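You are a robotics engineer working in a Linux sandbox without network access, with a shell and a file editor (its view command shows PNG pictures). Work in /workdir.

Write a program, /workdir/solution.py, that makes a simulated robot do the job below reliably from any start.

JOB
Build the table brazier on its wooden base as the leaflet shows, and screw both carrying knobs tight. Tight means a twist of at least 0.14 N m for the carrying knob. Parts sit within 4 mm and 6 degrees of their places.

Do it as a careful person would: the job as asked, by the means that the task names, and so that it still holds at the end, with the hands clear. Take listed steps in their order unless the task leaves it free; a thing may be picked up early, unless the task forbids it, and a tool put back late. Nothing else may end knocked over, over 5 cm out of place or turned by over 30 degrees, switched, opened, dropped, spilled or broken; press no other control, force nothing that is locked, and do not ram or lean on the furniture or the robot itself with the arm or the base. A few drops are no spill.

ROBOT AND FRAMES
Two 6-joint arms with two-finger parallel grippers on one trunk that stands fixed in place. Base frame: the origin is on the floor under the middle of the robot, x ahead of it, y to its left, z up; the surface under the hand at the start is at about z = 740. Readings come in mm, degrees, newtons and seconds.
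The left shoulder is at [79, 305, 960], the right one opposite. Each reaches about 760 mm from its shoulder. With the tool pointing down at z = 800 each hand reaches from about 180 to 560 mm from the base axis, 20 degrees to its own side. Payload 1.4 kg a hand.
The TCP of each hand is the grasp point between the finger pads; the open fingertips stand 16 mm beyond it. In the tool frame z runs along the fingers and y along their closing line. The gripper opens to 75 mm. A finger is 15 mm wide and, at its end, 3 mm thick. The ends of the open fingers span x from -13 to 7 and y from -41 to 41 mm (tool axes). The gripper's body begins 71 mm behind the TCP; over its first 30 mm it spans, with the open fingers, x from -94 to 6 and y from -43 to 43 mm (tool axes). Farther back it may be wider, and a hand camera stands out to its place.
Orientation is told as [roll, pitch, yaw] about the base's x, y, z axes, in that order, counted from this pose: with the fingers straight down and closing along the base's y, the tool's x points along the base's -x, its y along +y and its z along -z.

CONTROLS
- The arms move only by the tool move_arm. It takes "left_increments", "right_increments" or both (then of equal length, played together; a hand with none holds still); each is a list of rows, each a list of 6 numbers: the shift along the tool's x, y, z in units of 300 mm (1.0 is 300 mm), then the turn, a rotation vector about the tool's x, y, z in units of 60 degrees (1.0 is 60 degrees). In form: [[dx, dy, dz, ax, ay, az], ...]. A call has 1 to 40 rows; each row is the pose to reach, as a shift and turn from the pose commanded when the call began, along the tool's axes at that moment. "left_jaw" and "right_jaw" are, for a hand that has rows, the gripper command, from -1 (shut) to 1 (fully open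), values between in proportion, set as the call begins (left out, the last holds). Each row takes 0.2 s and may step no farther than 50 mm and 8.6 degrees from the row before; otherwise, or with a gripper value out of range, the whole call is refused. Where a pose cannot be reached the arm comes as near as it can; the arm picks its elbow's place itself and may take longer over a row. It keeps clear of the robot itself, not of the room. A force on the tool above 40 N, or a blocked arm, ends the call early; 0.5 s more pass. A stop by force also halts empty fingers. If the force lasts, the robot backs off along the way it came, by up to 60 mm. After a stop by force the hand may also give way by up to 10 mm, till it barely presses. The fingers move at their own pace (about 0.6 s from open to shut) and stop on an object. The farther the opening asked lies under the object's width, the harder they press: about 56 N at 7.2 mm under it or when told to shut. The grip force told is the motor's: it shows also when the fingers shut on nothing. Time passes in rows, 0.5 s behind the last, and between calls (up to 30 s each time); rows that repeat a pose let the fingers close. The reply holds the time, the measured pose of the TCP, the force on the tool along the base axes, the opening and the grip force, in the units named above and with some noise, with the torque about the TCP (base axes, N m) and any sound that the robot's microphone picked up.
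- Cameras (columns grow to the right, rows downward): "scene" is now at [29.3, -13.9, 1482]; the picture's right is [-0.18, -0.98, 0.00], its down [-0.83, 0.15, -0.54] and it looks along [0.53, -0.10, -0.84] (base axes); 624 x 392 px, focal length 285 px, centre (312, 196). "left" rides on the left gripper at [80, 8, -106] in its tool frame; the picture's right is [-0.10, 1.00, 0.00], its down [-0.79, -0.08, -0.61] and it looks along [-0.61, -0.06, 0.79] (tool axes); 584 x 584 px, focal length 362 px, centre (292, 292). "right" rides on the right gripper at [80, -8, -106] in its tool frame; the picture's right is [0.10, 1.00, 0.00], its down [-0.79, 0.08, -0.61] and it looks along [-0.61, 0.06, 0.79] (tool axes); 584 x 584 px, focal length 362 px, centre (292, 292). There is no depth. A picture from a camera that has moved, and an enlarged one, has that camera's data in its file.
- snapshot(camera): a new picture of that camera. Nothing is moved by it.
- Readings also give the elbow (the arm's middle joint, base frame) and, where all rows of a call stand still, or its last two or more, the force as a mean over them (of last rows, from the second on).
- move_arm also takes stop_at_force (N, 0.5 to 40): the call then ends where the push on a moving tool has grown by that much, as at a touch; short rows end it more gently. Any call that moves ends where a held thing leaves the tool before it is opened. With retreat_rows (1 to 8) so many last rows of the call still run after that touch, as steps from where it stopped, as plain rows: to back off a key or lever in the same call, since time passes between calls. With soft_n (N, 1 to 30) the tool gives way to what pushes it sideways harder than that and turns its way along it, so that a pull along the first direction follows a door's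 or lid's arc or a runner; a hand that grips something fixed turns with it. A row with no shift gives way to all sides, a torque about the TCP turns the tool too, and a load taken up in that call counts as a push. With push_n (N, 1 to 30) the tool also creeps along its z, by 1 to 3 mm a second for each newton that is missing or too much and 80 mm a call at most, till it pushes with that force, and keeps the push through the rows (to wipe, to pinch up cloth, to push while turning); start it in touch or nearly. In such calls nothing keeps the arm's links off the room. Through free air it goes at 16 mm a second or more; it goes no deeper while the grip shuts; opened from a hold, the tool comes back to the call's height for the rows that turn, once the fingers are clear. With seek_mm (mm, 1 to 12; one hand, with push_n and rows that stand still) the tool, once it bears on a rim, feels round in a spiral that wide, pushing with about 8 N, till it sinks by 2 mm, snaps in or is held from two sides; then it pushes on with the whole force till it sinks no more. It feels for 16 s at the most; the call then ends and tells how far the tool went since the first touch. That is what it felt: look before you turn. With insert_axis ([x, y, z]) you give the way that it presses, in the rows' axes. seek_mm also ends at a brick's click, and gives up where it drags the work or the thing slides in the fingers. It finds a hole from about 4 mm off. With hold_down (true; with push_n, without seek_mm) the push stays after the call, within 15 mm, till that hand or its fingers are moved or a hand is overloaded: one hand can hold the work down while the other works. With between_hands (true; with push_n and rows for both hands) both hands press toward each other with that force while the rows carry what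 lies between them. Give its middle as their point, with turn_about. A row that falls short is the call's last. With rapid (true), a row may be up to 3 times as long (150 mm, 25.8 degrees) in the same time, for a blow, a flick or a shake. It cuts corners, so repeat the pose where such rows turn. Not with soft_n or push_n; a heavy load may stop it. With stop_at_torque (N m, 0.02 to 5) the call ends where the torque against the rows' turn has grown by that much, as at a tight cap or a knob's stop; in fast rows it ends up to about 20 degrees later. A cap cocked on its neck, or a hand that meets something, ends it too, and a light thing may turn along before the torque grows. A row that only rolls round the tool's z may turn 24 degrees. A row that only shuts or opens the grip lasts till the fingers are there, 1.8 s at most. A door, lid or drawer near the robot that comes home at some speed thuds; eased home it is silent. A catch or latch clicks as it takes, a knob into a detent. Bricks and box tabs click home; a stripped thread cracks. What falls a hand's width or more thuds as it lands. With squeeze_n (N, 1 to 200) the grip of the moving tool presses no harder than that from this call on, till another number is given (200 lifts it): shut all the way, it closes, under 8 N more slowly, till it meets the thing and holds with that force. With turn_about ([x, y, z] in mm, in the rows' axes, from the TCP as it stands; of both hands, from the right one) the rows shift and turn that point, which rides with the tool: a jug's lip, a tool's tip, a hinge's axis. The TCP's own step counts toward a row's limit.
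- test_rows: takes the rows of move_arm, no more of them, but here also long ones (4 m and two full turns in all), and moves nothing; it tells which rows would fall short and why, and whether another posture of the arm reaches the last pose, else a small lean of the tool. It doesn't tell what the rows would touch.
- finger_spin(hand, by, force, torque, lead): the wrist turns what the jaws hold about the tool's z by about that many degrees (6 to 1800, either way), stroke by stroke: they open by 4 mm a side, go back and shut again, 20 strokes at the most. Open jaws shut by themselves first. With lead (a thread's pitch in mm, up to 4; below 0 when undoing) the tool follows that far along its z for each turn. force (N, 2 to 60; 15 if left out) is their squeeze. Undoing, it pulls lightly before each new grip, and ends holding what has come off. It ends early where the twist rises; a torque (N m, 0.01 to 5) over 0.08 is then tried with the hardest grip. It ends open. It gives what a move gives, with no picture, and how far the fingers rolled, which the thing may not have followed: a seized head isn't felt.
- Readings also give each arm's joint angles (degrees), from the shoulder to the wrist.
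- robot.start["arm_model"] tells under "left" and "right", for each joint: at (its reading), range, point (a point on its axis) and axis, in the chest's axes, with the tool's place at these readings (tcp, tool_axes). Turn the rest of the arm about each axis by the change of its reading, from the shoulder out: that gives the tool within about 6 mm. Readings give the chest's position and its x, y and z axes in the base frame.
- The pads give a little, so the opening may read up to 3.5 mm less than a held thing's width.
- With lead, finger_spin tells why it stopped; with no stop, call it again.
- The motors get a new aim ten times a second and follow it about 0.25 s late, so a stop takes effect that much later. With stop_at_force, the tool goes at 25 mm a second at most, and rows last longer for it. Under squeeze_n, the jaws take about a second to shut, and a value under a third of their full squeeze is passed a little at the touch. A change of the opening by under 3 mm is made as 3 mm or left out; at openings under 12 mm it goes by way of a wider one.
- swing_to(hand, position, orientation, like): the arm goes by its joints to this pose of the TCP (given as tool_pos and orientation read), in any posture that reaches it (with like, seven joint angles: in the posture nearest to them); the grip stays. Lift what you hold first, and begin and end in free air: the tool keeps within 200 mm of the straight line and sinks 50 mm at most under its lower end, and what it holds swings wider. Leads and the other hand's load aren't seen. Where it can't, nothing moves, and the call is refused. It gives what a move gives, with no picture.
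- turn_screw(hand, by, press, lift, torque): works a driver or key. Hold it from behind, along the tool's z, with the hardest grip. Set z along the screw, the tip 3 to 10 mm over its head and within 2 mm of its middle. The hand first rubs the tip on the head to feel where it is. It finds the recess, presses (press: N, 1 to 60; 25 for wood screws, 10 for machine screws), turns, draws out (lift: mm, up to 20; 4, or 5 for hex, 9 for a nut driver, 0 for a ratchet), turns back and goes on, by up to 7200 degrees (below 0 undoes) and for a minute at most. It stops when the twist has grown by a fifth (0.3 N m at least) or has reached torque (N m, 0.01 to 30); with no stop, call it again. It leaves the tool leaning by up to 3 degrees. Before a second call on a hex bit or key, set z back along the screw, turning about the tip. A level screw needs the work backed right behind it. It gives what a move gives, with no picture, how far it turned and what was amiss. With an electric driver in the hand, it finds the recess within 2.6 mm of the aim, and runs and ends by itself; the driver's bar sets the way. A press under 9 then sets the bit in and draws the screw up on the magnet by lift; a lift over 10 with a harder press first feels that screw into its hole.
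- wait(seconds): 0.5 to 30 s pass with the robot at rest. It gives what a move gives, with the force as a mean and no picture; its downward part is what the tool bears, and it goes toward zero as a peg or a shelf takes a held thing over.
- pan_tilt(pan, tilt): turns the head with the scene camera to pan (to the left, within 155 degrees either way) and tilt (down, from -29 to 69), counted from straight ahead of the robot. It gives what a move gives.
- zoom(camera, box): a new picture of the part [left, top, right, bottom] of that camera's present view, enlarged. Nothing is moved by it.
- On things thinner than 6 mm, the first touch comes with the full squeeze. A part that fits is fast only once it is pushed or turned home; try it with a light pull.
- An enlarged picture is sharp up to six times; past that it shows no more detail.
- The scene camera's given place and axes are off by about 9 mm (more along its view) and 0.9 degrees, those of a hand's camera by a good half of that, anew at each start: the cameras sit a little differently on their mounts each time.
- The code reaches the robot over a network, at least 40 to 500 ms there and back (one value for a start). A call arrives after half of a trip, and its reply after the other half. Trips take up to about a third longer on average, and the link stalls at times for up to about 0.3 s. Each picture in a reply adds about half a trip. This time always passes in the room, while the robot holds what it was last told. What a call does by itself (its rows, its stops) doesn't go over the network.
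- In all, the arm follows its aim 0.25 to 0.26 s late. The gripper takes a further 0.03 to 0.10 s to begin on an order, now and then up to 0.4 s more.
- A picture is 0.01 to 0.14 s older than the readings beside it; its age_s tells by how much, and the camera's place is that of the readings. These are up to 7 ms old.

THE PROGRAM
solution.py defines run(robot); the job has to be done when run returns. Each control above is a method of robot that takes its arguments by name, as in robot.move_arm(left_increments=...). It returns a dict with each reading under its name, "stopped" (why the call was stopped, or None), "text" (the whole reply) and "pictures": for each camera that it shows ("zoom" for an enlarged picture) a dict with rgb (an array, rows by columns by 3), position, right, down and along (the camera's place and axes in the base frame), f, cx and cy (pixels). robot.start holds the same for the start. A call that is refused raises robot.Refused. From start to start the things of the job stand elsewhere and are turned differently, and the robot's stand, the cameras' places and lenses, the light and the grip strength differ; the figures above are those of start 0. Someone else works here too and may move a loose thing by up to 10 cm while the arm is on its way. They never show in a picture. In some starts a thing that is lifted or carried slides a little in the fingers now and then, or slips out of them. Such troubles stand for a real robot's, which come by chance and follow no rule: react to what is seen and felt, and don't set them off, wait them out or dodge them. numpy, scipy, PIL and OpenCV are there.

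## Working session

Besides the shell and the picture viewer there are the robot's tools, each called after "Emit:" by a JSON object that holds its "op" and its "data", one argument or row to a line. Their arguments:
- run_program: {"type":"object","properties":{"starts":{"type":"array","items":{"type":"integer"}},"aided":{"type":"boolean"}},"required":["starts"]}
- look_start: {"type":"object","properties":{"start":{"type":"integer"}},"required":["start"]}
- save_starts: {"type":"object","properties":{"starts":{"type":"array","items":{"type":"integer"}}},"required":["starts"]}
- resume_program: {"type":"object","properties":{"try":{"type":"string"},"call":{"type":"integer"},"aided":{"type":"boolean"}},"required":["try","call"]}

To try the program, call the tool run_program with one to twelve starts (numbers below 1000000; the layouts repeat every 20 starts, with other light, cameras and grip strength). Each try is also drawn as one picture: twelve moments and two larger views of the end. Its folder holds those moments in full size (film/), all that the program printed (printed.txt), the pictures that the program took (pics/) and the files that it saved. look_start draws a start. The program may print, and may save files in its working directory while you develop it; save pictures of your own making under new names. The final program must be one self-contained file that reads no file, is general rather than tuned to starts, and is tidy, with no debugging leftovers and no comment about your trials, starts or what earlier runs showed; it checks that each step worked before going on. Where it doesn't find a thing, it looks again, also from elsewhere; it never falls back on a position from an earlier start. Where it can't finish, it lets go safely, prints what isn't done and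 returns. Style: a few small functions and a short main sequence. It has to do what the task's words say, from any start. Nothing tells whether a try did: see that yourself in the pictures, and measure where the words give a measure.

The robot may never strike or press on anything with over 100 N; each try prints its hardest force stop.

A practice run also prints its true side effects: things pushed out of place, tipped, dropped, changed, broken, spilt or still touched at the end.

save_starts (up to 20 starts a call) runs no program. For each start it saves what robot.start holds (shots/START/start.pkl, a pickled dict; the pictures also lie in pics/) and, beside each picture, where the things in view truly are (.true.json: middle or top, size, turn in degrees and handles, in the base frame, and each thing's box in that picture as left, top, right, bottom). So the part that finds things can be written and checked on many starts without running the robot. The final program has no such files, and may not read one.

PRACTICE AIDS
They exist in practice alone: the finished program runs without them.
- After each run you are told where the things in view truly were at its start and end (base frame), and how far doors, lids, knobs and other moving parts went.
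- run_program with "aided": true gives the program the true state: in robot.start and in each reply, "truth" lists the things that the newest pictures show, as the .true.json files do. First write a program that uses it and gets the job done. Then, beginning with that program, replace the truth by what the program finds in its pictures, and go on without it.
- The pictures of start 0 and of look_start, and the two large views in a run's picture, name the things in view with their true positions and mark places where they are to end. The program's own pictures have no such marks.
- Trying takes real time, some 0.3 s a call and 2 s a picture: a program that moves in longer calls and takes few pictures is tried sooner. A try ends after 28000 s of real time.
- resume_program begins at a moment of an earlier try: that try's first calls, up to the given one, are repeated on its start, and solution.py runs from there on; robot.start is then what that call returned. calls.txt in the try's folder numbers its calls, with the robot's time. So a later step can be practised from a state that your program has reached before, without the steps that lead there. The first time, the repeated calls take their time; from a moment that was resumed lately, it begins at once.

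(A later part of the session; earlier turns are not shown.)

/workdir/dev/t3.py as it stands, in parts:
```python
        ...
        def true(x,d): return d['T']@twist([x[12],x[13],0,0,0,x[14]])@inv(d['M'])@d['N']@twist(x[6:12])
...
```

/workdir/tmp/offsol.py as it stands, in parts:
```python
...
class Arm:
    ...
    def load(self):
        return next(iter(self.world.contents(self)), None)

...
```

View /workdir/start0/pics/000_scene.png

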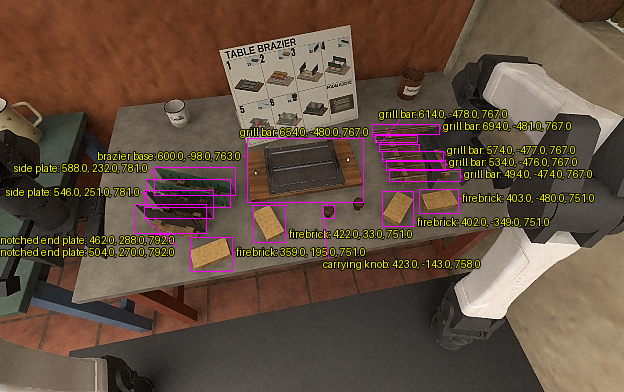

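```bash
cd /workdir/runs/011_start33; ls | head -30; ls film pics | head -40; grep -v "^\[.*\]    settle" log.txt | sed -n '/CHECKPOINT firebrick 117/,$p' | cut -c1-190 | head -230
```

```text
calls.txt
f001.jpg
f002.jpg
f003.jpg
f004.jpg
f005.jpg
f006.jpg
f007.jpg
f008.jpg
f009.jpg
f010.jpg
f011.jpg
f012.jpg
f013.jpg
f014.jpg
f015.jpg
f016.jpg
f017.jpg
f018.jpg
f019.jpg
f020.jpg
f021.jpg
f022.jpg
f023.jpg
f024.jpg
f025.jpg
f026.jpg
f027.jpg
f028.jpg
f029.jpg
film:
00_0s.png
01_31s.png
02_78s.png
03_124s.png
04_184s.png
05_259s.png
06_411s.png
07_570s.png
08_739s.png
09_867s.png
10_1014s.png
11_1180s.png

pics:
000_left.json
000_left.png
000_right.json
000_right.png
000_scene.json
000_scene.png
005_left.json
005_left.png
007_left.json
007_left.png
009_left.json
009_left.png
012_left.json
012_left.png
016_right.json
016_right.png
018_right.json
018_right.png
020_right.json
020_right.png
023_right.json
023_right.png
024_scene.json
024_scene.png
025_zoom.json
[117 243] CHECKPOINT firebrick 117
[117 243] mount  firebrick
[117 243] pick  left firebrick 0 [0. 0. 0. 0.]
[121 259]    fit 38 n=1 share 0.73 w 219 d [-2.5  0.   0.2 -0.   0.4 -0.1] sd [0.2 0.2 0.4 0.4 0.3 0.2] 0.3s
[123 261]    fit 39 n=1 share 0.72 w 221 d [ 0.1 -0.2 -0.2 -0.   0.4 -0.1] sd [0.2 0.1 0.3 0.4 0.3 0.2] 0.3s
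[130 272]   -> pick 53.6 [  0.2   0.  -24.5   0.   -0.    0. ]
[130 272] insert  left [-50.  35.  24.   0.]
[132 277]    fit 40 n=1 share 0.74 w 84 d [-0.4 -0.1  1.1 -0.  -0.  -0.1] sd [0.2 0.1 0.4 0.3 0.4 0.2] 0.2s
[132 277]    fit 41 n=18 share 0.53 w 687 d [ 0.7  0.2  1.2  0.4 -0.2 -0.1] sd [0.1 0.1 0.2 0.2 0.1 0.1] 0.4s
[136 281]    fit 42 n=1 share 0.74 w 84 d [-0.  -0.1  0.  -0.  -0.   0.1] sd [0.2 0.1 0.4 0.3 0.4 0.2] 0.2s
[136 281]    fit 43 n=18 share 0.61 w 548 d [ 1.2  0.1  1.6  0.4 -0.3 -0.2] sd [0.1 0.1 0.2 0.2 0.2 0.1] 0.4s
[138 284] lower left [417.  79. 766. -90.] 26
[142 290]   -> lower 0.1 [ 0.4 -0.9  0.1  0.3 -0.1 -0.2]
[147 297]    fit 44 n=19 share 0.62 w 937 d [ 1.2  0.2  1.6  0.3 -0.4 -0.1] sd [0.1 0.1 0.2 0.1 0.1 0. ] 0.6s
[147 297]    fit 45 n=1 share 0.67 w 193 d [-0.   0.2  1.2  0.5  0.2  0.2] sd [0.2 0.3 0.3 0.8 0.4 0.2] 0.2s
[147 297]   -> mount [-0.   0.2  1.2  0.5  0.2  0.2]
[147 297] CHECKPOINT firebrick 147
[147 297] mount  firebrick
[147 297] pick  left firebrick 0 [0. 0. 0. 0.]
[150 308]    fit 46 n=1 share 0.70 w 220 d [ 0.4 -1.  -1.5 -0.1  0.3  0.2] sd [0.2 0.2 0.4 0.4 0.3 0.2] 0.3s
[152 310]    fit 47 n=1 share 0.71 w 221 d [-0.4  0.5 -1.7  0.   0.4 -0. ] sd [0.2 0.1 0.3 0.4 0.3 0.2] 0.3s
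[158 319]   -> pick 53.6 [  0.5   0.  -25.3   0.    0.2   0. ]
[158 319] insert  left [-50. -35.  24.   0.]
[160 327]    fit 48 n=1 share 0.68 w 85 d [ 0.4  0.4  3.5 -0.  -0.5  0.3] sd [0.2 0.2 0.4 0.3 0.4 0.2] 0.3s
[160 327]    fit 49 n=19 share 0.51 w 873 d [ 0.1 -0.1  0.7  0.7 -0.6  0.1] sd [0.1 0.1 0.1 0.1 0.1 0. ] 0.5s
[166 333]    fit 50 n=1 share 0.74 w 85 d [ 0.4 -0.5  1.9  0.1 -2.5 -0.2] sd [0.2 0.1 0.4 0.3 0.4 0.2] 0.2s
[166 333]    fit 51 n=19 share 0.52 w 835 d [-0.6  0.2  0.6  0.7 -0.6  0.2] sd [0.1 0.1 0.1 0.1 0.1 0.1] 0.5s
[172 340] lower left [346.  80. 764. -90.] 26
[179 358]   -> lower 5.2 [ 0.6  1.6  5.2  0.4 -0.2 -0.2]
[181 360]    fit 52 n=1 share 0.75 w 85 d [ 0.1 -0.1  0.2  0.  -0.4 -0. ] sd [0.2 0.2 0.4 0.3 0.4 0.2] 0.3s
[181 360]    fit 53 n=19 share 0.50 w 752 d [-0.5  0.5  1.1  0.9 -0.4  0.2] sd [0.1 0.1 0.2 0.2 0.2 0.1] 0.6s
[184 364]    fit 54 n=1 share 0.75 w 85 d [-0. -0.  0. -0.  0. -0.] sd [0.2 0.2 0.4 0.3 0.4 0.2] 0.3s
[184 364]    fit 55 n=19 share 0.51 w 773 d [ 0.4  0.7  1.2  0.8 -0.4  0. ] sd [0.1 0.1 0.2 0.2 0.2 0.1] 0.6s
[186 367] lower left [346.  80. 764. -90.] 26
[193 385]   -> lower 4.6 [-0.1  1.8  4.6  0.1 -0.3  0.1]
[195 388]    fit 56 n=1 share 0.75 w 85 d [ 0.   0.  -0.  -0.  -0.1  0. ] sd [0.2 0.2 0.4 0.3 0.4 0.2] 0.3s
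[195 388]    fit 57 n=19 share 0.51 w 764 d [ 0.4  0.5  1.3  0.8 -0.4  0. ] sd [0.1 0.1 0.2 0.2 0.2 0.1] 0.6s
[198 391]    fit 58 n=1 share 0.75 w 85 d [-0.  0.  0. -0.  0. -0.] sd [0.2 0.2 0.4 0.3 0.4 0.2] 0.3s
[198 391]    fit 59 n=19 share 0.51 w 785 d [ 0.9  0.3  1.5  0.8 -0.5 -0.1] sd [0.1 0.1 0.2 0.2 0.2 0.1] 0.6s
[203 397] lower left [346.  79. 765. -90.] 26
[210 415]   -> lower 4.1 [ 0.8  1.5  4.1  0.4 -0.3 -0.2]
[212 418]    fit 60 n=1 share 0.75 w 85 d [ 0.  -0.   0.  -0.  -0.1  0. ] sd [0.2 0.2 0.4 0.3 0.4 0.2] 0.3s
[212 418]    fit 61 n=19 share 0.51 w 792 d [-0.1  1.1  0.9  0.7 -0.4  0.1] sd [0.1 0.1 0.2 0.2 0.2 0.1] 0.7s
[216 422]    fit 62 n=1 share 0.75 w 85 d [-0. -0. -0. -0.  0.  0.] sd [0.2 0.2 0.4 0.3 0.4 0.2] 0.3s
[216 422]    fit 63 n=19 share 0.51 w 789 d [ 0.2  1.4  1.4  0.7 -0.4  0. ] sd [0.1 0.1 0.2 0.2 0.2 0.1] 0.6s
[218 425] lower left [346.  80. 765. -90.] 26
[222 431]   -> lower -0.1 [ 0.5 -0.4 -0.1  0.4 -0.3 -0. ]
[227 437]    fit 64 n=20 share 0.50 w 1254 d [ 0.8  1.2  0.4  0.5 -0.5  0.1] sd [0.1 0.1 0.1 0.1 0.1 0. ] 0.8s
[227 437]    fit 65 n=1 share 0.68 w 190 d [-0.2  0.7  2.5 -0.1  0.3  0.1] sd [0.2 0.3 0.4 0.9 0.4 0.2] 0.2s
[227 437]   -> mount [-0.2  0.7  2.5 -0.1  0.3  0.1]
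[227 437] CHECKPOINT firebrick 227
[227 437] mount  firebrick
[227 437] pick  right firebrick 0 [  0.   0.   0. 180.]
[231 452]    fit 66 n=1 share 0.71 w 218 d [ 3.5  0.1  0.9 -0.1 -0.4 -0.2] sd [0.2 0.2 0.4 0.4 0.3 0.2] 0.4s
[233 454]    fit 67 n=1 share 0.70 w 220 d [ 0.4 -0.1  0.4 -0.1 -0.4 -0.1] sd [0.2 0.2 0.3 0.4 0.3 0.2] 0.4s
[239 464]   -> pick 53.6 [ -0.6   0.  -25.2   0.    0.3   0. ]
[239 464] insert  right [ 50.  35.  24. 180.]
[241 472]    fit 68 n=1 share 0.73 w 83 d [-0.4  0.1  1.6 -0.  -0.   0. ] sd [0.2 0.1 0.4 0.3 0.4 0.2] 0.3s
[241 472]    fit 69 n=20 share 0.55 w 742 d [ 0.8  1.   1.8 -0.2  0.2  0.1] sd [0.1 0.1 0.2 0.2 0.2 0.1] 0.7s
[246 477]    fit 70 n=1 share 0.72 w 83 d [-0.   0.   0.1 -0.  -0.1 -0. ] sd [0.2 0.2 0.4 0.3 0.4 0.2] 0.2s
[246 477]    fit 71 n=20 share 0.66 w 619 d [ 1.8  1.8  1.9 -0.1  0.3 -0.3] sd [0.1 0.1 0.2 0.2 0.2 0.1] 0.5s
[248 480] lower right [418. -22. 766.  90.] 26
[254 495]   -> lower -0.7 [ 0.4 -0.5 -0.7 -0.2 -0.2  0. ]
[259 501]    fit 72 n=21 share 0.51 w 1141 d [-0.3  0.7  1.5 -0.4  0.4  0. ] sd [0.1 0.1 0.2 0.1 0.1 0. ] 0.7s
[259 501]    fit 73 n=1 share 0.62 w 193 d [ 2.7 -1.1  1.6 -0.1  0.6  0.2] sd [0.5 0.3 0.4 0.9 0.5 0.2] 0.2s
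[259 501]   -> mount [ 2.7 -1.1  1.6 -0.1  0.6  0.2]
[259 501] CHECKPOINT firebrick 259
[259 501] mount  firebrick
[259 501] pick  right firebrick 0 [0. 0. 0. 0.]
[263 516]    fit 74 n=1 share 0.68 w 219 d [ 1.5 -1.7  1.7  0.1  0.1 -0.5] sd [0.2 0.2 0.4 0.4 0.4 0.2] 0.4s
[265 518]    fit 75 n=1 share 0.70 w 220 d [-0.  -0.1  0.7  0.2  0.   0.2] sd [0.2 0.2 0.3 0.4 0.3 0.2] 0.4s
[271 528]   -> pick 53.6 [  0.3   0.  -25.6   0.   -0.1   0. ]
[271 528] insert  right [ 50. -35.  24. 180.]
[274 539]    fit 76 n=1 share 0.74 w 83 d [-0.8 -0.   2.1  0.  -0.2  0.1] sd [0.2 0.1 0.4 0.3 0.4 0.2] 0.3s
[274 539]    fit 77 n=21 share 0.49 w 877 d [-0.2 -1.7  0.7  0.3  0.3 -0.1] sd [0.1 0.1 0.2 0.1 0.2 0.1] 0.7s
[279 544]    fit 78 n=1 share 0.74 w 82 d [ 0.  -0.  -0.   0.1 -0.   0.1] sd [0.2 0.2 0.4 0.3 0.4 0.2] 0.3s
[279 544]    fit 79 n=21 share 0.48 w 786 d [-0.1 -0.4  0.9  0.5  0.3 -0.2] sd [0.1 0.1 0.2 0.1 0.2 0.1] 0.5s
[282 548] lower right [346. -21. 764.  90.] 26
[289 567]   -> lower 4.1 [ 2.4 -1.   4.1 -0.1 -0.3  0. ]
[292 570]    fit 80 n=1 share 0.73 w 82 d [ 0.   0.   0.   0.  -0.1  0. ] sd [0.2 0.2 0.4 0.3 0.4 0.2] 0.3s
[292 570]    fit 81 n=21 share 0.48 w 814 d [ 0.2 -0.5  1.2  0.5  0.2 -0.1] sd [0.1 0.1 0.2 0.1 0.2 0.1] 0.6s
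[294 572]    fit 82 n=1 share 0.73 w 82 d [-0.  0. -0.  0.  0.  0.] sd [0.2 0.2 0.4 0.3 0.4 0.2] 0.3s
[294 572]    fit 83 n=21 share 0.49 w 814 d [-0.3 -0.1  1.1  0.5  0.2 -0. ] sd [0.1 0.1 0.2 0.1 0.2 0.1] 0.6s
[297 576] lower right [345. -21. 765.  90.] 26
[304 595]   -> lower 4.3 [ 1.8 -1.2  4.3 -0.2 -0.7  0. ]
[307 598]    fit 84 n=1 share 0.74 w 82 d [ 0.   0.   0.   0.  -0.1  0. ] sd [0.2 0.2 0.4 0.3 0.4 0.2] 0.3s
[307 598]    fit 85 n=21 share 0.49 w 843 d [-0.6 -0.2  1.2  0.6  0.2 -0. ] sd [0.1 0.1 0.2 0.1 0.2 0.1] 0.5s
[309 600]    fit 86 n=1 share 0.74 w 82 d [ 0. -0. -0.  0.  0.  0.] sd [0.2 0.2 0.4 0.3 0.4 0.2] 0.3s
[309 600]    fit 87 n=21 share 0.48 w 816 d [-0.5  0.4  1.1  0.5  0.2  0. ] sd [0.1 0.1 0.2 0.1 0.2 0.1] 0.5s
[312 604] lower right [345. -21. 765.  90.] 26
[316 610]   -> lower -0.0 [ 0.8 -0.8 -0.  -0.4 -0.2  0.1]
[321 617]    fit 88 n=22 share 0.47 w 1313 d [ 0.3  0.8  0.6 -0.3 -0.4  0.4] sd [0.1 0.1 0.2 0.1 0.1 0. ] 0.8s
[321 617]    fit 89 n=1 share 0.66 w 191 d [ 3.7 -0.6  0.8 -0.4  0.2 -0. ] sd [0.3 0.3 0.4 0.9 0.4 0.2] 0.2s
[321 617]   -> mount [ 3.7 -0.6  0.8 -0.4  0.2 -0. ]
[321 617] CHECKPOINT end plate 321
[321 617] mount  end plate
[321 617] pick  left end plate -16 [0. 0. 0. 0.]
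[325 633]    fit 90 n=61 share 0.60 w 1391 d [ 0.9  1.1 -0.8  0.   0.6 -0.4] sd [0.1 0.1 0.2 0.1 0.1 0. ] 0.8s
[325 633]    fit 91 n=11 share 0.71 w 194 d [ 0.3 -0.1  0.2 -0.1 -0.  -0. ] sd [1.1 0.2 0.9 0.2 0.5 0.1] 0.3s
[327 636]    fit 92 n=61 share 0.61 w 1307 d [-1.2  0.1 -0.6  0.2  0.6  0. ] sd [0.1 0.1 0.1 0.1 0.1 0. ] 0.8s
[327 636]    fit 93 n=11 share 0.70 w 198 d [ 0.3 -0.   0.  -0.  -0.1  0. ] sd [1.  0.2 0.8 0.1 0.5 0.1] 0.2s
[335 648]   -> pick 3.0 [-20.6   0.  -72.8   0.   16.    0. ]
[335 648] insert  left [106.   0.  24.  90.]
[338 658]    fit 94 n=11 share 0.67 w 89 d [ 0.7 -0.1 -0.  -0.1 -0.  -0.1] sd [0.7 0.2 1.4 0.1 1.1 0.2] 0.3s
[338 658]    fit 95 n=22 share 0.53 w 1023 d [ 2.   1.3  3.1 -0.3 -0.5 -0.1] sd [0.1 0.2 0.2 0.1 0.1 0.1] 0.6s
[344 664]    fit 96 n=11 share 0.71 w 90 d [ 0.1  0.   0.2 -0.1  0.   0. ] sd [0.7 0.2 1.3 0.1 1.1 0.2] 0.3s
[344 664]    fit 97 n=22 share 0.46 w 873 d [ 2.9  4.  -0.7  0.6  0.1  0.5] sd [0.1 0.2 0.3 0.1 0.2 0.1] 0.6s
[348 669] lower left [386. -80. 763.   1.] 26
[355 688]   -> lower 4.7 [-1.7  2.7  4.7  0.5  0.4 -0.4]
[357 690]    fit 98 n=11 share 0.72 w 90 d [-0.1 -0.   0.  -0.1  0.1  0. ] sd [0.7 0.2 1.4 0.1 1.1 0.2] 0.3s
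[357 690]    fit 99 n=22 share 0.49 w 881 d [ 3.5  3.1 -1.9  1.1  0.6  0.3] sd [0.1 0.2 0.3 0.2 0.1 0.1] 0.6s
[360 693]    fit 100 n=11 share 0.71 w 90 d [-0.  -0.   0.3 -0.  -0.   0. ] sd [0.7 0.2 1.3 0.1 1.1 0.2] 0.3s
[360 693]    fit 101 n=22 share 0.48 w 906 d [-0.3 -1.7  3.  -0.4 -0.3 -0.4] sd [0.1 0.2 0.2 0.1 0.1 0.1] 0.6s
[363 697] lower left [381. -79. 768.   0.] 26
[368 708]   -> lower 0.7 [ 1.   1.   0.7 -0.2 -0.1 -0.3]
[373 714]    fit 102 n=33 share 0.53 w 1266 d [-0.7 -1.   1.8 -0.4 -0.4 -0.3] sd [0.1 0.2 0.2 0.1 0.1 0.1] 0.8s
[373 714]    fit 103 n=11 share 0.70 w 197 d [ 0.9 -0.1  0.2 -0.1 -0.  -0.1] sd [1.  0.2 0.8 0.1 0.5 0.1] 0.2s
[373 714]   -> mount [ 0.9 -0.1  0.2 -0.1 -0.  -0.1]
[373 714] CHECKPOINT end plate 373
[373 714] mount  end plate
[373 714] pick  left end plate 0 [0. 0. 0. 0.]
[376 725]    fit 104 n=50 share 0.58 w 1459 d [-3.2  2.1  0.1  0.1  0.4  0.1] sd [0.1 0.1 0.2 0.1 0.1 0. ] 0.9s
[376 725]    fit 105 n=11 share 0.69 w 207 d [ 0.2 -0.2  0.2 -0.1  0.   0. ] sd [0.9 0.2 0.8 0.2 0.6 0.1] 0.2s
[378 728]    fit 106 n=50 share 0.61 w 1404 d [-1.3 -0.1 -0.1  0.2  0.5  0. ] sd [0.1 0.1 0.1 0.1 0.1 0. ] 0.8s
[378 728]    fit 107 n=11 share 0.70 w 213 d [ 0.   0.   0.1  0.  -0.   0. ] sd [0.8 0.2 0.7 0.1 0.5 0.1] 0.3s
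[388 742]   -> pick 3.0 [  0.3   0.  -75.4   0.   -0.2   0. ]
[388 742] insert  left [-106.    0.   24.   90.]
[390 750]    fit 108 n=11 share 0.70 w 81 d [-0.8 -0.1 -0.4 -0.2  0.3 -0.1] sd [0.3 0.2 1.3 0.1 0.9 0.2] 0.3s
[390 750]    fit 109 n=33 share 0.50 w 1402 d [-1.3 -3.  -0.4 -0.3 -0.1 -0.2] sd [0.1 0.1 0.2 0.1 0.1 0.1] 0.6s
[395 755]    fit 110 n=11 share 0.73 w 81 d [-0.   0.1  0.4 -0.  -0.  -0. ] sd [0.3 0.2 1.3 0.1 0.9 0.2] 0.3s
[395 755]    fit 111 n=33 share 0.52 w 1325 d [ 0.2 -1.5 -0.  -0.3 -0.2 -0.3] sd [0.1 0.1 0.2 0.1 0.1 0.1] 0.7s
[403 764] lower left [381. 133. 764.  -0.] 26
[412 790]   -> lower 1.8 [ 0.4  1.2  1.8  0.4 -0.1 -0.2]
[417 797]    fit 112 n=44 share 0.54 w 1730 d [-0.9 -1.4 -0.7 -0.3 -0.  -0.2] sd [0.1 0.1 0.2 0.1 0.1 0. ] 0.9s
[417 797]    fit 113 n=11 share 0.68 w 213 d [ 0.4 -2.7  0.6 -1.9 -0.  -0.1] sd [0.9 0.2 0.7 0.1 0.5 0.1] 0.3s
[417 797]   -> mount [ 0.4 -2.7  0.6 -1.9 -0.  -0.1]
[417 797] CHECKPOINT side plate 417
[417 797] mount  side plate
[417 797] bring_rack  left side plate
[417 797] slide  plate rack [493. 377. 740. -92.] 
[420 805]    fit 114 n=39 share 0.60 w 905 d [-0.7 -2.3 -2.7  0.1  0.5 -0. ] sd [0.1 0.2 0.2 0.1 0.1 0.1] 0.8s
[430 820]    fit 115 n=39 share 0.60 w 843 d [ 0.8  0.1 -2.  -0.1  0.3  0.1] sd [0.1 0.2 0.2 0.1 0.1 0.1] 0.8s
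[430 820]   -> slide [496. 377. 740. -91.]
[430 820] pick  left side plate -16 [0. 0. 0. 0.]
[433 830]    fit 116 n=39 share 0.54 w 1375 d [ 0.7  1.  -0.9 -0.3  0.2 -0. ] sd [0.1 0.1 0.2 0.1 0.1 0. ] 0.8s
[433 830]    fit 117 n=11 share 0.56 w 410 d [ 0.2 -0.6 -0.  -0.5 -0.1  0. ] sd [2.2 0.2 0.9 0.2 0.6 0.1] 0.3s
[435 833]    fit 118 n=39 share 0.49 w 1268 d [-0.4  0.3 -0.4  0.   0.5 -0. ] sd [0.1 0.1 0.1 0.1 0.1 0. ] 0.7s
[435 833]    fit 119 n=11 share 0.50 w 329 d [-0.  -2.5 -0.1 -2.2 -0.  -0. ] sd [2.4 0.2 0.9 0.2 0.6 0.1] 0.3s
[443 845]   -> pick 2.7 [-15.7   0.  -53.7   0.   16.1   0. ]
[443 845] insert  left [ 0. 74. 33.  0.]
[445 850]    fit 120 n=11 share 0.61 w 101 d [ 0.   0.2  1.2 -0.  -0.6 -0. ] sd [1.5 0.2 1.7 0.2 1.3 0.2] 0.3s
[445 850]    fit 121 n=44 share 0.54 w 1350 d [ 1.5  3.7  2.4  0.7 -0.9  0. ] sd [0.2 0.1 0.2 0.1 0.1 0.1] 0.7s
[450 856]    fit 122 n=11 share 0.65 w 102 d [ 1.4 -0.1  1.1 -0.  -0.5 -0.1] sd [1.4 0.2 1.7 0.2 1.3 0.2] 0.3s
[450 856]    fit 123 n=44 share 0.56 w 1310 d [ 1.   3.6  2.6  1.  -0.8  0. ] sd [0.2 0.1 0.2 0.1 0.2 0.1] 0.6s
[454 860] lower left [459.  28. 777. -90.] 79
[470 900]   -> lower 2.5 [-0.7 -0.4  2.5  0.5  0.1  0.1]
[472 904]    fit 124 n=11 share 0.67 w 103 d [ 1.  -0.   0.6 -0.  -0.2 -0.1] sd [1.3 0.2 1.7 0.2 1.3 0.2] 0.3s
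[472 904]    fit 125 n=44 share 0.56 w 1314 d [ 2.3  2.2  1.9  0.5 -0.6 -0. ] sd [0.2 0.1 0.3 0.1 0.2 0.1] 0.7s
[478 910]    fit 126 n=11 share 0.67 w 102 d [ 0.9 -0.   0.7 -0.1 -0.3 -0.1] sd [1.3 0.2 1.7 0.2 1.3 0.2] 0.3s
[478 910]    fit 127 n=44 share 0.55 w 1322 d [ 3.1  1.7  2.2  0.5 -0.7 -0.1] sd [0.2 0.1 0.3 0.1 0.2 0.1] 0.7s
[483 916] lower left [458.  26. 776. -90.] 79
[497 948]   -> lower 1.7 [-1.3 -0.8  1.7  0.7 -0.3  0.1]
[502 954]    fit 128 n=55 share 0.46 w 1714 d [ 1.1  0.7  1.7  0.5 -0.4 -0.2] sd [0.2 0.1 0.2 0.1 0.1 0. ] 1.0s
[502 954]    fit 129 n=11 share 0.44 w 408 d [ 0.4 -1.1  0.4 -1.2 -0.1  0.2] sd [2.3 0.1 0.9 0.1 0.6 0.1] 0.3s
[502 954]   -> mount [ 0.4 -1.1  0.4 -1.2 -0.1  0.2]
[502 954] CHECKPOINT side plate 502
[502 954] mount  side plate
[502 954] pick  left side plate 8 [0. 0. 0. 0.]
[505 963]    fit 130 n=28 share 0.62 w 1108 d [-3.5  2.   0.2  0.   0.5  0.2] sd [0.1 0.1 0.2 0.1 0.2 0. ] 0.7s
[505 963]    fit 131 n=11 share 0.55 w 426 d [-0.2  0.4 -0.   0.4  0.1 -0. ] sd [1.6 0.1 1.  0.2 0.7 0.1] 0.2s
[507 966]    fit 132 n=28 share 0.57 w 1044 d [-0.5 -0.2 -0.3  0.   0.4  0. ] sd [0.1 0.1 0.2 0.1 0.2 0. ] 0.7s
[507 966]    fit 133 n=11 share 0.54 w 408 d [-0.5 -2.1 -0.1 -2.   0.   0.1] sd [3.  0.1 1.  0.1 0.7 0.1] 0.3s
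[519 982]   -> pick 2.7 [  7.8   0.  -54.1   0.   -7.9   0. ]
[519 982] insert  left [  0. -74.  33.   0.]
[521 989]    fit 134 n=11 share 0.70 w 80 d [-0.5 -0.1 -0.5 -0.1  0.1 -0.1] sd [1.2 0.2 1.8 0.2 1.4 0.2] 0.3s
[521 989]    fit 135 n=55 share 0.46 w 1811 d [-1.3 -0.5  3.7  0.4  0.4  0. ] sd [0.1 0.1 0.2 0.1 0.2 0.1] 0.9s
[525 993]    fit 136 n=11 share 0.70 w 80 d [-0.2 -0.  -0.1 -0.  -0.  -0. ] sd [1.3 0.2 1.8 0.2 1.4 0.2] 0.3s
[525 993]    fit 137 n=55 share 0.45 w 1809 d [-0.3  0.3  1.9  0.4 -0.9  0.1] sd [0.2 0.1 0.2 0.2 0.2 0.1] 0.9s
[528 998] lower left [308.  29. 774. -90.] 79
[547 1050]   -> lower 4.3 [-1.7  0.8  4.3  0.6 -0.6 -0.1]
[549 1054]    fit 138 n=11 share 0.70 w 80 d [-0.2 -0.  -0.1 -0.  -0.  -0. ] sd [1.2 0.2 1.8 0.2 1.4 0.2] 0.3s
[549 1054]    fit 139 n=55 share 0.46 w 1826 d [ 0.   0.7  1.8  0.3 -0.8  0.3] sd [0.2 0.1 0.2 0.1 0.1 0.1] 0.9s
[553 1059]    fit 140 n=11 share 0.69 w 80 d [-0.5  0.  -0.1 -0.  -0.1 -0. ] sd [1.4 0.2 1.8 0.2 1.4 0.2] 0.3s
[553 1059]    fit 141 n=55 share 0.46 w 1832 d [ 1.1  0.1  1.3  0.2 -0.7  0.1] sd [0.2 0.1 0.2 0.2 0.1 0.1] 0.9s
[556 1063] lower left [308.  29. 774. -90.] 79
[569 1090]   -> lower 2.7 [ 1.1  0.3  2.7  1.  -0.4 -0.3]
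[571 1094]    fit 142 n=11 share 0.69 w 80 d [-0.6 -0.  -0.2 -0.  -0.1 -0. ] sd [1.3 0.2 1.8 0.2 1.4 0.2] 0.3s
[571 1094]    fit 143 n=55 share 0.46 w 1779 d [ 1.2  0.5  1.2  0.2 -0.8  0.1] sd [0.1 0.1 0.2 0.2 0.1 0.1] 0.9s
[577 1101]    fit 144 n=11 share 0.69 w 80 d [-0.4 -0.  -0.1  0.  -0.1  0. ] sd [1.3 0.2 1.8 0.2 1.4 0.2] 0.3s
[577 1101]    fit 145 n=55 share 0.45 w 1724 d [ 0.4  1.7  1.1  0.6 -0.5  0.5] sd [0.2 0.1 0.2 0.2 0.2 0.1] 0.8s
[581 1106] lower left [309.  30. 773. -90.] 79
[594 1133]   -> lower 3.3 [ 0.8  0.3  3.3  0.6 -0.1 -0.4]
[596 1137]    fit 146 n=11 share 0.69 w 80 d [-0.6  0.  -0.2  0.  -0.1 -0. ] sd [1.4 0.2 1.8 0.2 1.4 0.2] 0.3s
[596 1137]    fit 147 n=55 share 0.45 w 1793 d [ 1.   1.3  1.6  0.1 -0.9 -0. ] sd [0.1 0.1 0.2 0.2 0.1 0.1] 0.8s
[599 1141]    fit 148 n=11 share 0.69 w 80 d [-0.5  0.  -0.2 -0.  -0.  -0. ] sd [1.2 0.2 1.8 0.2 1.4 0.2] 0.3s
[599 1141]    fit 149 n=55 share 0.45 w 1819 d [ 1.1  1.1  1.4  0.1 -0.8  0.1] sd [0.2 0.1 0.2 0.2 0.1 0.1] 0.9s
[600 1143] lower left [309.  30. 774. -90.] 79
[612 1177]   -> lower 36.4 [-2.3 -1.  36.4  0.5 -0.1 -0.2]
[613 1180]   TROUBLE in insert a side plate does not go into its place
[613 1180]   TROUBLE in mount a side plate does not go into its place
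[613 1180] Traceback (most recent call last):
  File "solution.py", line 1226, in run
    try: RESUME(_load(robot, BLOB, CALLS)) if "RESUME" in globals() else _run(robot)
                                                                         ~~~~^^^^^^^
  File "solution.py", line 1143, in run
    mount(world, part)
    ~~~~~^^^^^^^^^^^^^
  File "solution.py", line 1222, in mount
    def mount(w, p): _save(p.name); return _mount(w, p)
                                           ~~~~~~^^^^^^
  File "solution.py", line 1186, in g
    try: r = f(*a, **k)
             ~^^^^^^^^^
  File "solution.py", line 1119, in mount
    insert(world, arm, part.place @ plan[2])
    ~~~~~~^^^^^^^^^^^^^^^^^^^^^^^^^^^^^^^^^^
  File "solution.py", line 1186, in g
    try: r = f(*a, **k)
             ~^^^^^^^^^
  File "solution.py", line 1107, in insert
    raise Trouble(f"a {part.name} does not go into its place")
<run_path>.Trouble: a side plate does not go into its place

[613 1180] cpu 76.410389394
```

```bash
cd /workdir/runs/011_start33; python /workdir/mont.py /workdir/tmp/m.png 3 0.9 f097.jpg f101.jpg f112.jpg f123.jpg f128.jpg f137.jpg; ls /workdir/runs/011_start33 | grep -v "^f[0-9]"; cat /workdir/mont.py
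```

```text
calls.txt
film
film.png
log.txt
pics
printed.txt
solution.py
state_117.pkl
state_147.pkl
state_227.pkl
state_259.pkl
state_321.pkl
state_373.pkl
state_417.pkl
state_502.pkl
import sys
from PIL import Image
def mont(files,out,cols=2,scale=1.0):
    ims=[Image.open(f).convert('RGB') if isinstance(f,str) else f for f in files]
    ims=[i.resize((int(i.width*scale),int(i.height*scale)),Image.LANCZOS) for i in ims]
    w=max(i.width for i in ims);h=max(i.height for i in ims)
    W=Image.new('RGB',(w*cols,h*((len(ims)+cols-1)//cols)))
    for k,i in enumerate(ims): W.paste(i,(w*(k%cols),h*(k//cols)))
    W.save(out)
if __name__=='__main__':
    mont(sys.argv[4:],sys.argv[1],int(sys.argv[2]),float(sys.argv[3]))
```

View /workdir/tmp/m.png

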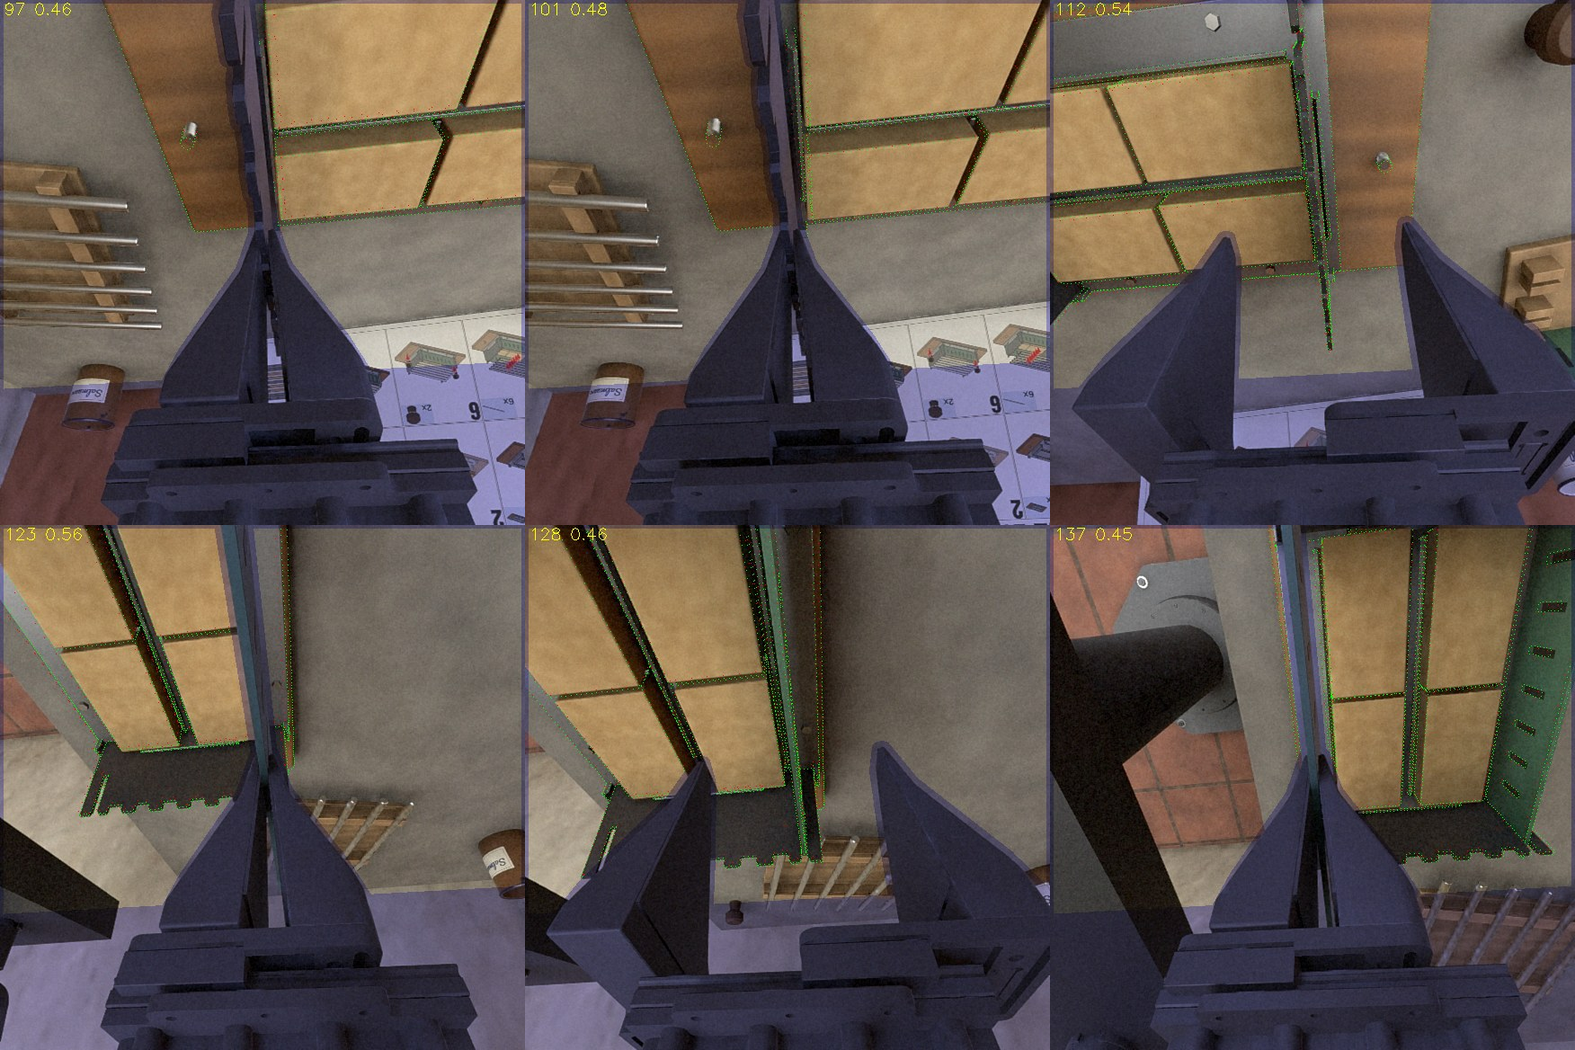

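```bash
cd /workdir; ls shots | tr '\n' ' '; ls shots/0 shots/0/pics; python - <<'E'
import json,glob,numpy as np
np.set_printoptions(precision=1,suppress=True,linewidth=200)
f=sorted(glob.glob('/workdir/shots/0/**/*scene*.true.json',recursive=True))[0]
d=json.load(open(f)); print(json.dumps(d)[:1500])
E
```

```text
0 1 10 11 12 13 14 15 16 17 18 19 2 3 4 5 6 7 8 9 shots/0:
pics
start.pkl

shots/0/pics:
000_left.json
000_left.png
000_left.true.json
000_right.json
000_right.png
000_right.true.json
000_scene.json
000_scene.png
000_scene.true.json
{"time_s": 0.0, "things": [{"name": "brazier base", "centre": [600.0, -98.0, 763.0], "size": [350.0, 192.0, 46.0], "yaw": -90.0, "tilt": 0, "foot_top_z": [740.0, 786.0], "box": [247, 138, 363, 202]}, {"name": "firebrick", "centre": [359.0, 195.0, 751.0], "size": [97.0, 54.0, 22.0], "yaw": 103.0, "tilt": 0, "foot_top_z": [740.0, 762.0], "box": [190, 237, 232, 271]}, {"name": "firebrick", "centre": [422.0, 33.0, 751.0], "size": [97.0, 54.0, 22.0], "yaw": 20.0, "tilt": 0, "foot_top_z": [740.0, 762.0], "box": [253, 205, 285, 242]}, {"name": "firebrick", "centre": [402.0, -349.0, 751.0], "size": [97.0, 54.0, 22.0], "yaw": 135.0, "tilt": 0, "foot_top_z": [740.0, 762.0], "box": [382, 191, 413, 226]}, {"name": "firebrick", "centre": [403.0, -480.0, 751.0], "size": [97.0, 54.0, 22.0], "yaw": -89.0, "tilt": 0, "foot_top_z": [740.0, 762.0], "box": [419, 189, 458, 213]}, {"name": "notched end plate", "centre": [462.0, 288.0, 792.0], "size": [172.0, 3.0, 84.0], "yaw": -114.0, "tilt": 0, "foot_top_z": [750.0, 834.0], "box": [135, 204, 206, 233]}, {"name": "side plate", "centre": [546.0, 251.0, 781.0], "size": [240.0, 3.0, 62.0], "yaw": -114.0, "tilt": 0, "foot_top_z": [750.0, 812.0], "box": [146, 179, 230, 207]}, {"name": "notched end plate",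 "centre": [504.0, 270.0, 792.0], "size": [172.0, 3.0, 84.0], "yaw": -114.0, "tilt": 0, "foot_top_z": [750.0, 834.0], "box": [144, 190, 213, 218]}, {"name": "side plate", "centre": [588.0, 232.0, 781.0], "size": [240.0, 3.0, 62.0], "yaw": -114.0, "tilt
```

```bash
cd /workdir; cat tmp/t2.py | head -40; for r in 012 016 017; do echo == $r; cut -c1-170 runs/${r}_start33/log.txt | grep -v settle | head -24; done; ls runs/017_start33/pics
```

```text
import sys; sys.path.insert(0,'/workdir/dev')
from off import *
w=load(11,117); g.SAVE=False
P=dict(top=21,r=5,L=175,W=96,pu=118,pv=92,pz=24,hv=45,h0=100,h1=104,h2=108,h3=112,ht=46,rl=96,rt=30,r0=3,r1=7,r2=63,r3=67,l0=87,l1=91,lt=38,lw=6,st=33,su=150)
def mk(P):
    p=type('p',(),P)
    ways = np.array([w for w in product((0, 1, 2.4), repeat=3) if w.count(1) and sum(w) < 3.5])
    corner = (p.L-p.r, p.W-p.r, p.top/2-p.r) + p.r * ways / norm(ways, axis=1)[:, None]
    board = np.vstack(mirrored([corner, corner * (1, 1, -1)])) + (0, 0, p.top/2)
    holders = [tooth(p.h2, p.h3, p.pz, p.ht, 2.3, 0, 4, p.hv), tooth(p.h0, p.h1, p.pz, p.ht, 0, 2.3, 4, p.hv)]
    ridges = [tooth(p.r0, p.r1, p.pz, p.rt, 0, 2, 4, p.rl)[:, [1, 0, 2]], tooth(p.r2, p.r3, p.pz, p.rt, 2, 0, 4, p.rl)[:, [1, 0, 2]], box((-1, 1), (8, 62), (p.pz, 28))]
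    lug = tooth(p.l0, p.l1, p.pz, p.lt, 2.5, 0, 5, p.lw)[:, [1, 0, 2]] + (106, 0, 0)
    stud = lathe((4, p.top), (4, p.st-2),(3,p.st), n=12) + (p.su, 0, 0)
    fittings = mirrored(holders, ys=[1]) + mirrored(ridges, xs=[1]) + mirrored([lug])
    return shape_of((WOOD, [board]), (STEEL, [block(p.pu, p.pv, p.top, p.pz)]+mirrored([stud],ys=[1])), (PLAIN, fittings))
B0=on_table(533,36,-97); B1=w.pose(w.base); V=[]
sh=mk(P)
for call,B in ((31,B0),(33,B0),(35,B0),(37,B0),(40,B0),(42,B0),(44,B0),(46,B0),(94,B0),(101,B0),(114,B1),(117,B1)):
    v=view_of(w,11,call); V.append([v,g._fit(v,sh,inv(w.camera(v))@B,spread(8,8,4,1,1,1),v.mask)[0]])
def score(P,keep=False):
    sh=mk(P); s=0
    for e in V:
        v,M=e; r=refine(v,sh,M,M,spread(2,2,2,.5,.5,.5),v.mask,None)
        line=Outline(v,sh,r[1],v.mask,None); o,st=line.scan(3); t=(st*np.exp(-.5*(o/.6)**2)).sum(1)
        s+=(line.weight*(t-.25)).sum()
        if keep: e[1]=r[1]
    return s
for rnd in range(2):
  for k in P if rnd==0 else ('top','r','L','W','pz','ht','rt'):
    ds=(-2,-1,-.5,0,.5,1,2); ss=[score({**P,k:P[k]+d}) for d in ds]
    print(k,P[k],np.round(np.array(ss)-ss[3]),flush=True); P[k]+=ds[int(np.argmax(ss))]; score(P,True)
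print(P,score(P))
== 012
[502 0] pick  left carrying knob 0 [0. 0. 0. 0.]
[505 964]    fit 1 n=2 share 0.68 w 218 d [-1.8  0.5 -0.7  0.1  0.   0.2] sd [0.4 0.2 0.8 0.4 0.4 2.8] 0.4s
[507 966]    fit 2 n=2 share 0.67 w 230 d [ 0.2 -0.  -0.8  0.1  0.1  0.2] sd [0.3 0.2 0.6 0.3 0.3 2.3] 0.4s
[513 976]   -> pick 30.4 [  0.4   0.  -36.    0.   -0.1   0. ]
[515 981]    fit 3 n=2 share 0.60 w 94 d [-0.1 -0.1  0.1 -0.   0.2 -0. ] sd [0.5 0.2 0.7 0.3 0.6 0.3] 0.3s
[515 981]    fit 4 n=55 share 0.49 w 743 d [ 2.1 -2.4  1.1 -0.3 -0.6 -0.5] sd [0.1 0.1 0.2 0.1 0.1 0.1] 0.8s
[519 985]    fit 5 n=2 share 0.54 w 94 d [-0.  -0.   0.1 -0.   0.   0. ] sd [0.5 0.2 0.8 0.3 0.6 0.3] 0.3s
[519 985]    fit 6 n=55 share 0.47 w 705 d [ 0.9 -1.4  1.2 -0.2 -0.6 -0.4] sd [0.1 0.1 0.2 0.1 0.1 0.1] 0.7s
[522 990] h 16 knob [ 0.8  0.6 16.1] lag [ 1.6 -1.5 -2.3 -0.1 -0.1 -0. ] F [0.4, -1.2, 1.0] T [0.01, 0.03, 0.03] w 30.4 60.0
[523 991] h 12 knob [ 0.5  0.1 12.4] lag [ 1.4 -0.9 -2.7 -0.  -0.1 -0. ] F [-0.3, -1.1, 1.1] T [0.01, 0.04, 0.03] w 30.4 59.9
[524 993] h 8 knob [ 0.9  0.7 10.9] lag [ 1.7 -1.5 -5.2  0.1 -0.  -0. ] F [0.1, -0.9, 3.0] T [0.11, 0.07, 0.0] w 30.4 60.6
[525 994] h 4 knob [ 1.1  0.7 10.5] lag [ 1.9 -1.7 -8.8  0.1 -0.   0.1] F [0.7, 0.2, 5.3] T [0.21, 0.17, 0.01] w 30.4 60.1
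[526 996] h 0 knob [ 0.8  1.1 10.4] lag [  1.6  -2.2 -12.7   0.1  -0.   -0. ] F [-0.5, 0.1, 8.5] T [0.21, 0.22, 0.01] w 30.4 60.1
[527 996]    fit 7 n=2 share 0.40 w 93 d [ 0.2 -0.  -0.2  0.  -0.2  0. ] sd [0.6 0.2 0.9 0.3 0.8 0.3] 0.3s
[527 996]    fit 8 n=55 share 0.46 w 654 d [ 0.5 -0.9  0.4 -0.2 -0.6 -0.2] sd [0.1 0.1 0.2 0.1 0.1 0.1] 0.9s
[527 996] seen [ 2.1  0.7 11.4]
[530 1015] time_s: 1014.8
left_tool_pos: [399.2, 172.6, 811.7]
left_orientation: [-4.2, 2.0, 91.2]
left_wrist_force: [5.0, -1.2, 9.4]
left_mean force: [-1.5, 1.16, 9.01]
left_wrist_torque: [0.16, 0.34, 0.13]
left_width: 30.4
left_grip_force: 60.3
== 016
[502 0] pick  left carrying knob 0 [0. 0. 0. 0.]
[505 964]    fit 1 n=2 share 0.68 w 216 d [-1.7  0.5 -0.8  0.1  0.   0.1] sd [0.4 0.2 0.8 0.4 0.4 2.8] 0.4s
[507 966]    fit 2 n=2 share 0.67 w 230 d [-0.1 -0.2 -0.7  0.1  0.1  0.2] sd [0.3 0.2 0.6 0.3 0.3 2.3] 0.4s
[513 976]   -> pick 30.4 [ -1.2   0.  -36.5   0.    0.1   0. ]
[515 981]    fit 3 n=2 share 0.62 w 95 d [-0.3 -0.1  0.3 -0.   0.2 -0. ] sd [0.5 0.2 0.7 0.3 0.6 0.3] 0.3s
[515 981]    fit 4 n=55 share 0.49 w 728 d [ 1.7 -2.1  1.3 -0.3 -0.6 -0.5] sd [0.1 0.1 0.2 0.1 0.1 0.1] 0.7s
[524 990]    fit 5 n=2 share 0.61 w 94 d [-0.1 -0.   0.2 -0.  -0.1 -0. ] sd [0.5 0.2 0.7 0.3 0.6 0.3] 0.3s
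[524 990]    fit 6 n=55 share 0.47 w 690 d [ 1.3 -1.8  1.5 -0.2 -0.6 -0.5] sd [0.1 0.1 0.2 0.1 0.1 0.1] 0.7s
[539 1005] down -0.5 1.7 6 knob [0.6 2.  9.1] lag [ 0.6 -0.5 -2.9  0.   0.   0. ] F [-0.1, -0.4, 1.7] T [0.02, 0.04, 0.04] w 30.4
[540 1007] down -0.5 1.7 2 knob [0.  2.4 7.4] lag [ 0.1 -0.2 -5.1 -0.2 -0.1  0.1] F [-0.5, -0.9, 1.5] T [0.02, 0.07, -0.03] w 30.4
[541 1008] down -0.5 1.7 -2 knob [-0.2  2.2  4.1] lag [ 0.3 -0.1 -5.8 -0.3 -0.1  0.1] F [0.2, 0.3, 3.6] T [0.15, 0.25, -0.01] w 30.4
[543 1010] yaw 70 knob [-0.3  1.3  4.1] lag [ 1.1  0.1 -5.9  0.  -0.  -0.8] F [-0.8, -0.6, 1.2] T [0.14, 0.44, 0.07] w 30.4
[544 1011] yaw 52 knob [-0.4  1.2  4. ] lag [ 0.7  0.2 -5.8  0.2  0.3 -0.8] F [-0.3, 0.1, 1.6] T [0.18, 0.41, 0.03] w 30.4
[545 1012] eased knob [-0.6  1.5  4.5] lag [ 0.8  0.7 -0.2  0.1  0.3 -0.8] F [-1.3, 0.0, -1.1] T [0.01, 0.21, 0.02] w 30.4
[546 1014] open knob [-1.6  2.   2.4] lag [ 0.5  1.3  0.9 -0.7 -0.3  0. ] F [2.0, -0.1, -0.7] T [-0.03, -0.01, -0.1] w 39.5
[549 1017] turn 0 knob [-0.6  2.3  1.9] lag [ 0.1  1.  -1.6 -0.1  0.2 -0.6] F [-8.2, 0.9, 0.5] T [0.16, -0.24, 0.11] w 30.4
[551 1020] turn 1 knob [-0.2  2.1  2.1] lag [ 0.2  0.5 -1.8 -0.2  0.  -0.6] F [-5.1, 2.2, 0.7] T [-0.06, -0.04, 0.09] w 30.4
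[553 1024] turn 2 knob [-0.7  2.4  2.9] lag [ 0.2  0.9 -2.6 -0.4  0.1 -0.8] F [-7.3, 1.1, 0.1] T [0.02, -0.06, 0.12] w 30.4
[555 1027] turn 3 knob [0.3 2.  2. ] lag [-0.1  0.2 -1.6 -0.   0.1 -0.6] F [5.0, -2.3, 0.3] T [0.19, 0.29, 0.1] w 30.0
[557 1031] turn 4 knob [-0.2  2.   2. ] lag [ 0.2  0.6 -1.8  0.1  0.1 -1.3] F [-3.6, 0.6, 0.6] T [0.49, 0.74, 0.11] w 30.0
[559 1034] turn 5 knob [-0.2  2.4  1.8] lag [-0.1  0.7 -1.5 -0.1  0.1 -0.5] F [-7.0, 2.0, 0.2] T [0.09, 0.07, 0.13] w 30.0
[561 1038] turn 6 knob [-0.4  2.2  2.2] lag [ 0.1  0.7 -1.9 -0.1  0.1 -1. ] F [-9.2, 0.5, 1.0] T [0.18, -0.06, 0.09] w 30.0
[563 1041] turn 7 knob [-1.1  1.7  1.3] lag [ 1.   0.9 -1.  -0.3  0.1 -0.4] F [-10.1, 3.0, 0.8] T [-0.31, -0.38, 0.12] w 30.4
[564 1043] open knob [-1.4  2.5  3.1] lag [ 0.   1.   0.3 -0.6 -0.2  0.2] F [4.6, -0.3, -1.2] T [0.05, 0.03, -0.07] w 39.1
== 017
[502 0] pick  left carrying knob 0 [0. 0. 0. 0.]
[505 964]    fit 1 n=2 share 0.69 w 216 d [-1.6  0.5 -0.8  0.   0.   0.1] sd [0.4 0.2 0.8 0.4 0.4 2.8] 0.4s
[507 966]    fit 2 n=2 share 0.67 w 230 d [-0.3  0.  -0.7  0.1  0.1  0. ] sd [0.3 0.2 0.6 0.3 0.3 2.3] 0.4s
[513 976]   -> pick 30.4 [  0.2   0.  -36.7   0.   -0.    0. ]
[515 981]    fit 3 n=2 share 0.61 w 94 d [ 0.  -0.1  0.3 -0.   0.3 -0. ] sd [0.5 0.2 0.7 0.3 0.6 0.3] 0.2s
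[515 981]    fit 4 n=55 share 0.49 w 747 d [ 2.1 -2.9  1.2 -0.3 -0.5 -0.5] sd [0.1 0.1 0.2 0.1 0.1 0.1] 0.7s
[520 986]    fit 5 n=2 share 0.58 w 94 d [-0.1 -0.   0.1 -0.   0.  -0. ] sd [0.5 0.2 0.7 0.3 0.6 0.3] 0.3s
[520 986]    fit 6 n=55 share 0.47 w 693 d [ 0.9 -1.4  1.4 -0.2 -0.6 -0.5] sd [0.1 0.1 0.2 0.1 0.1 0.1] 0.7s
[526 993] down -0.5 1.7 6 knob [-0.4  2.3  5.3] lag [ 0.8 -1.6 -1.9  0.2 -0.3 -0.3] F [0.2, -1.2, 0.5] T [0.03, 0.05, 0.05] w 30.4
[527 995] down -0.5 1.7 2 knob [-0.4  2.4  4.3] lag [ 0.8 -1.7 -4.9  0.2 -0.4 -0.3] F [0.4, -0.4, 3.5] T [0.13, 0.25, 0.02] w 30.4
[528 996] down -0.5 1.7 -2 knob [-0.3  2.5  4. ] lag [ 0.6 -2.  -8.6  0.2 -0.3 -0.3] F [0.0, -0.3, 6.1] T [0.22, 0.36, 0.07] w 30.4
[530 998] yaw 70 knob [-0.3  2.6  4. ] lag [ 0.1 -1.6 -8.6  0.3  0.1 -0.4] F [-6.2, -0.2, 4.2] T [0.24, -0.07, 0.09] w 30.4
[531 999] yaw 52 knob [-0.4  1.5  4. ] lag [ 0.7 -1.7 -8.5  0.3  0.5 -0.4] F [-2.5, 0.4, 4.2] T [0.19, 0.08, 0.03] w 30.4
[534 1003] ask 31 w 30.8 59.0 lag -1.77 T 0.15 at [ 0.2  3.2 -2.6]
[536 1006] ask 31 w 31.5 3.1 lag -0.26 T 0.12 at [-1.1  2.9 -2.4]
[538 1010] ask 31 w 30.8 56.6 lag -0.86 T 0.13 at [-0.5  2.7 -2.5]
[540 1013] ask 31 w 31.5 5.2 lag -0.47 T 0.14 at [-0.   3.1 -2.5]
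[542 1016] ask 30.5 w 31.5 6.1 lag -0.56 T 0.08 at [ 0.5  4.  -2.3]
[544 1019] ask 30.5 w 31.5 5.9 lag -0.47 T 0.12 at [ 0.1  3.3 -3. ]
[546 1022] ask 30.5 w 31.5 5.9 lag -0.55 T 0.11 at [-1.3  2.6 -2.7]
[548 1025] ask 30.5 w 31.5 5.5 lag -0.65 T 0.11 at [-1.2  2.4 -2.5]
[550 1028] ask 30 w 31.2 7.9 lag -0.26 T 0.13 at [-1.3  2.  -3. ]
[552 1031] ask 30 w 31.2 7.3 lag -0.56 T 0.1 at [-1.1  2.4 -3.1]
[554 1035] ask 30 w 31.2 6.9 lag -0.26 T 0.1 at [-1.5  2.  -3.1]
556_left.json
556_left.png
559_left.json
559_left.png
561_left.json
561_left.png
569_left.json
569_left.png
574_left.json
574_left.png
576_scene.json
576_scene.png
583_zoom.json
583_zoom.png
```

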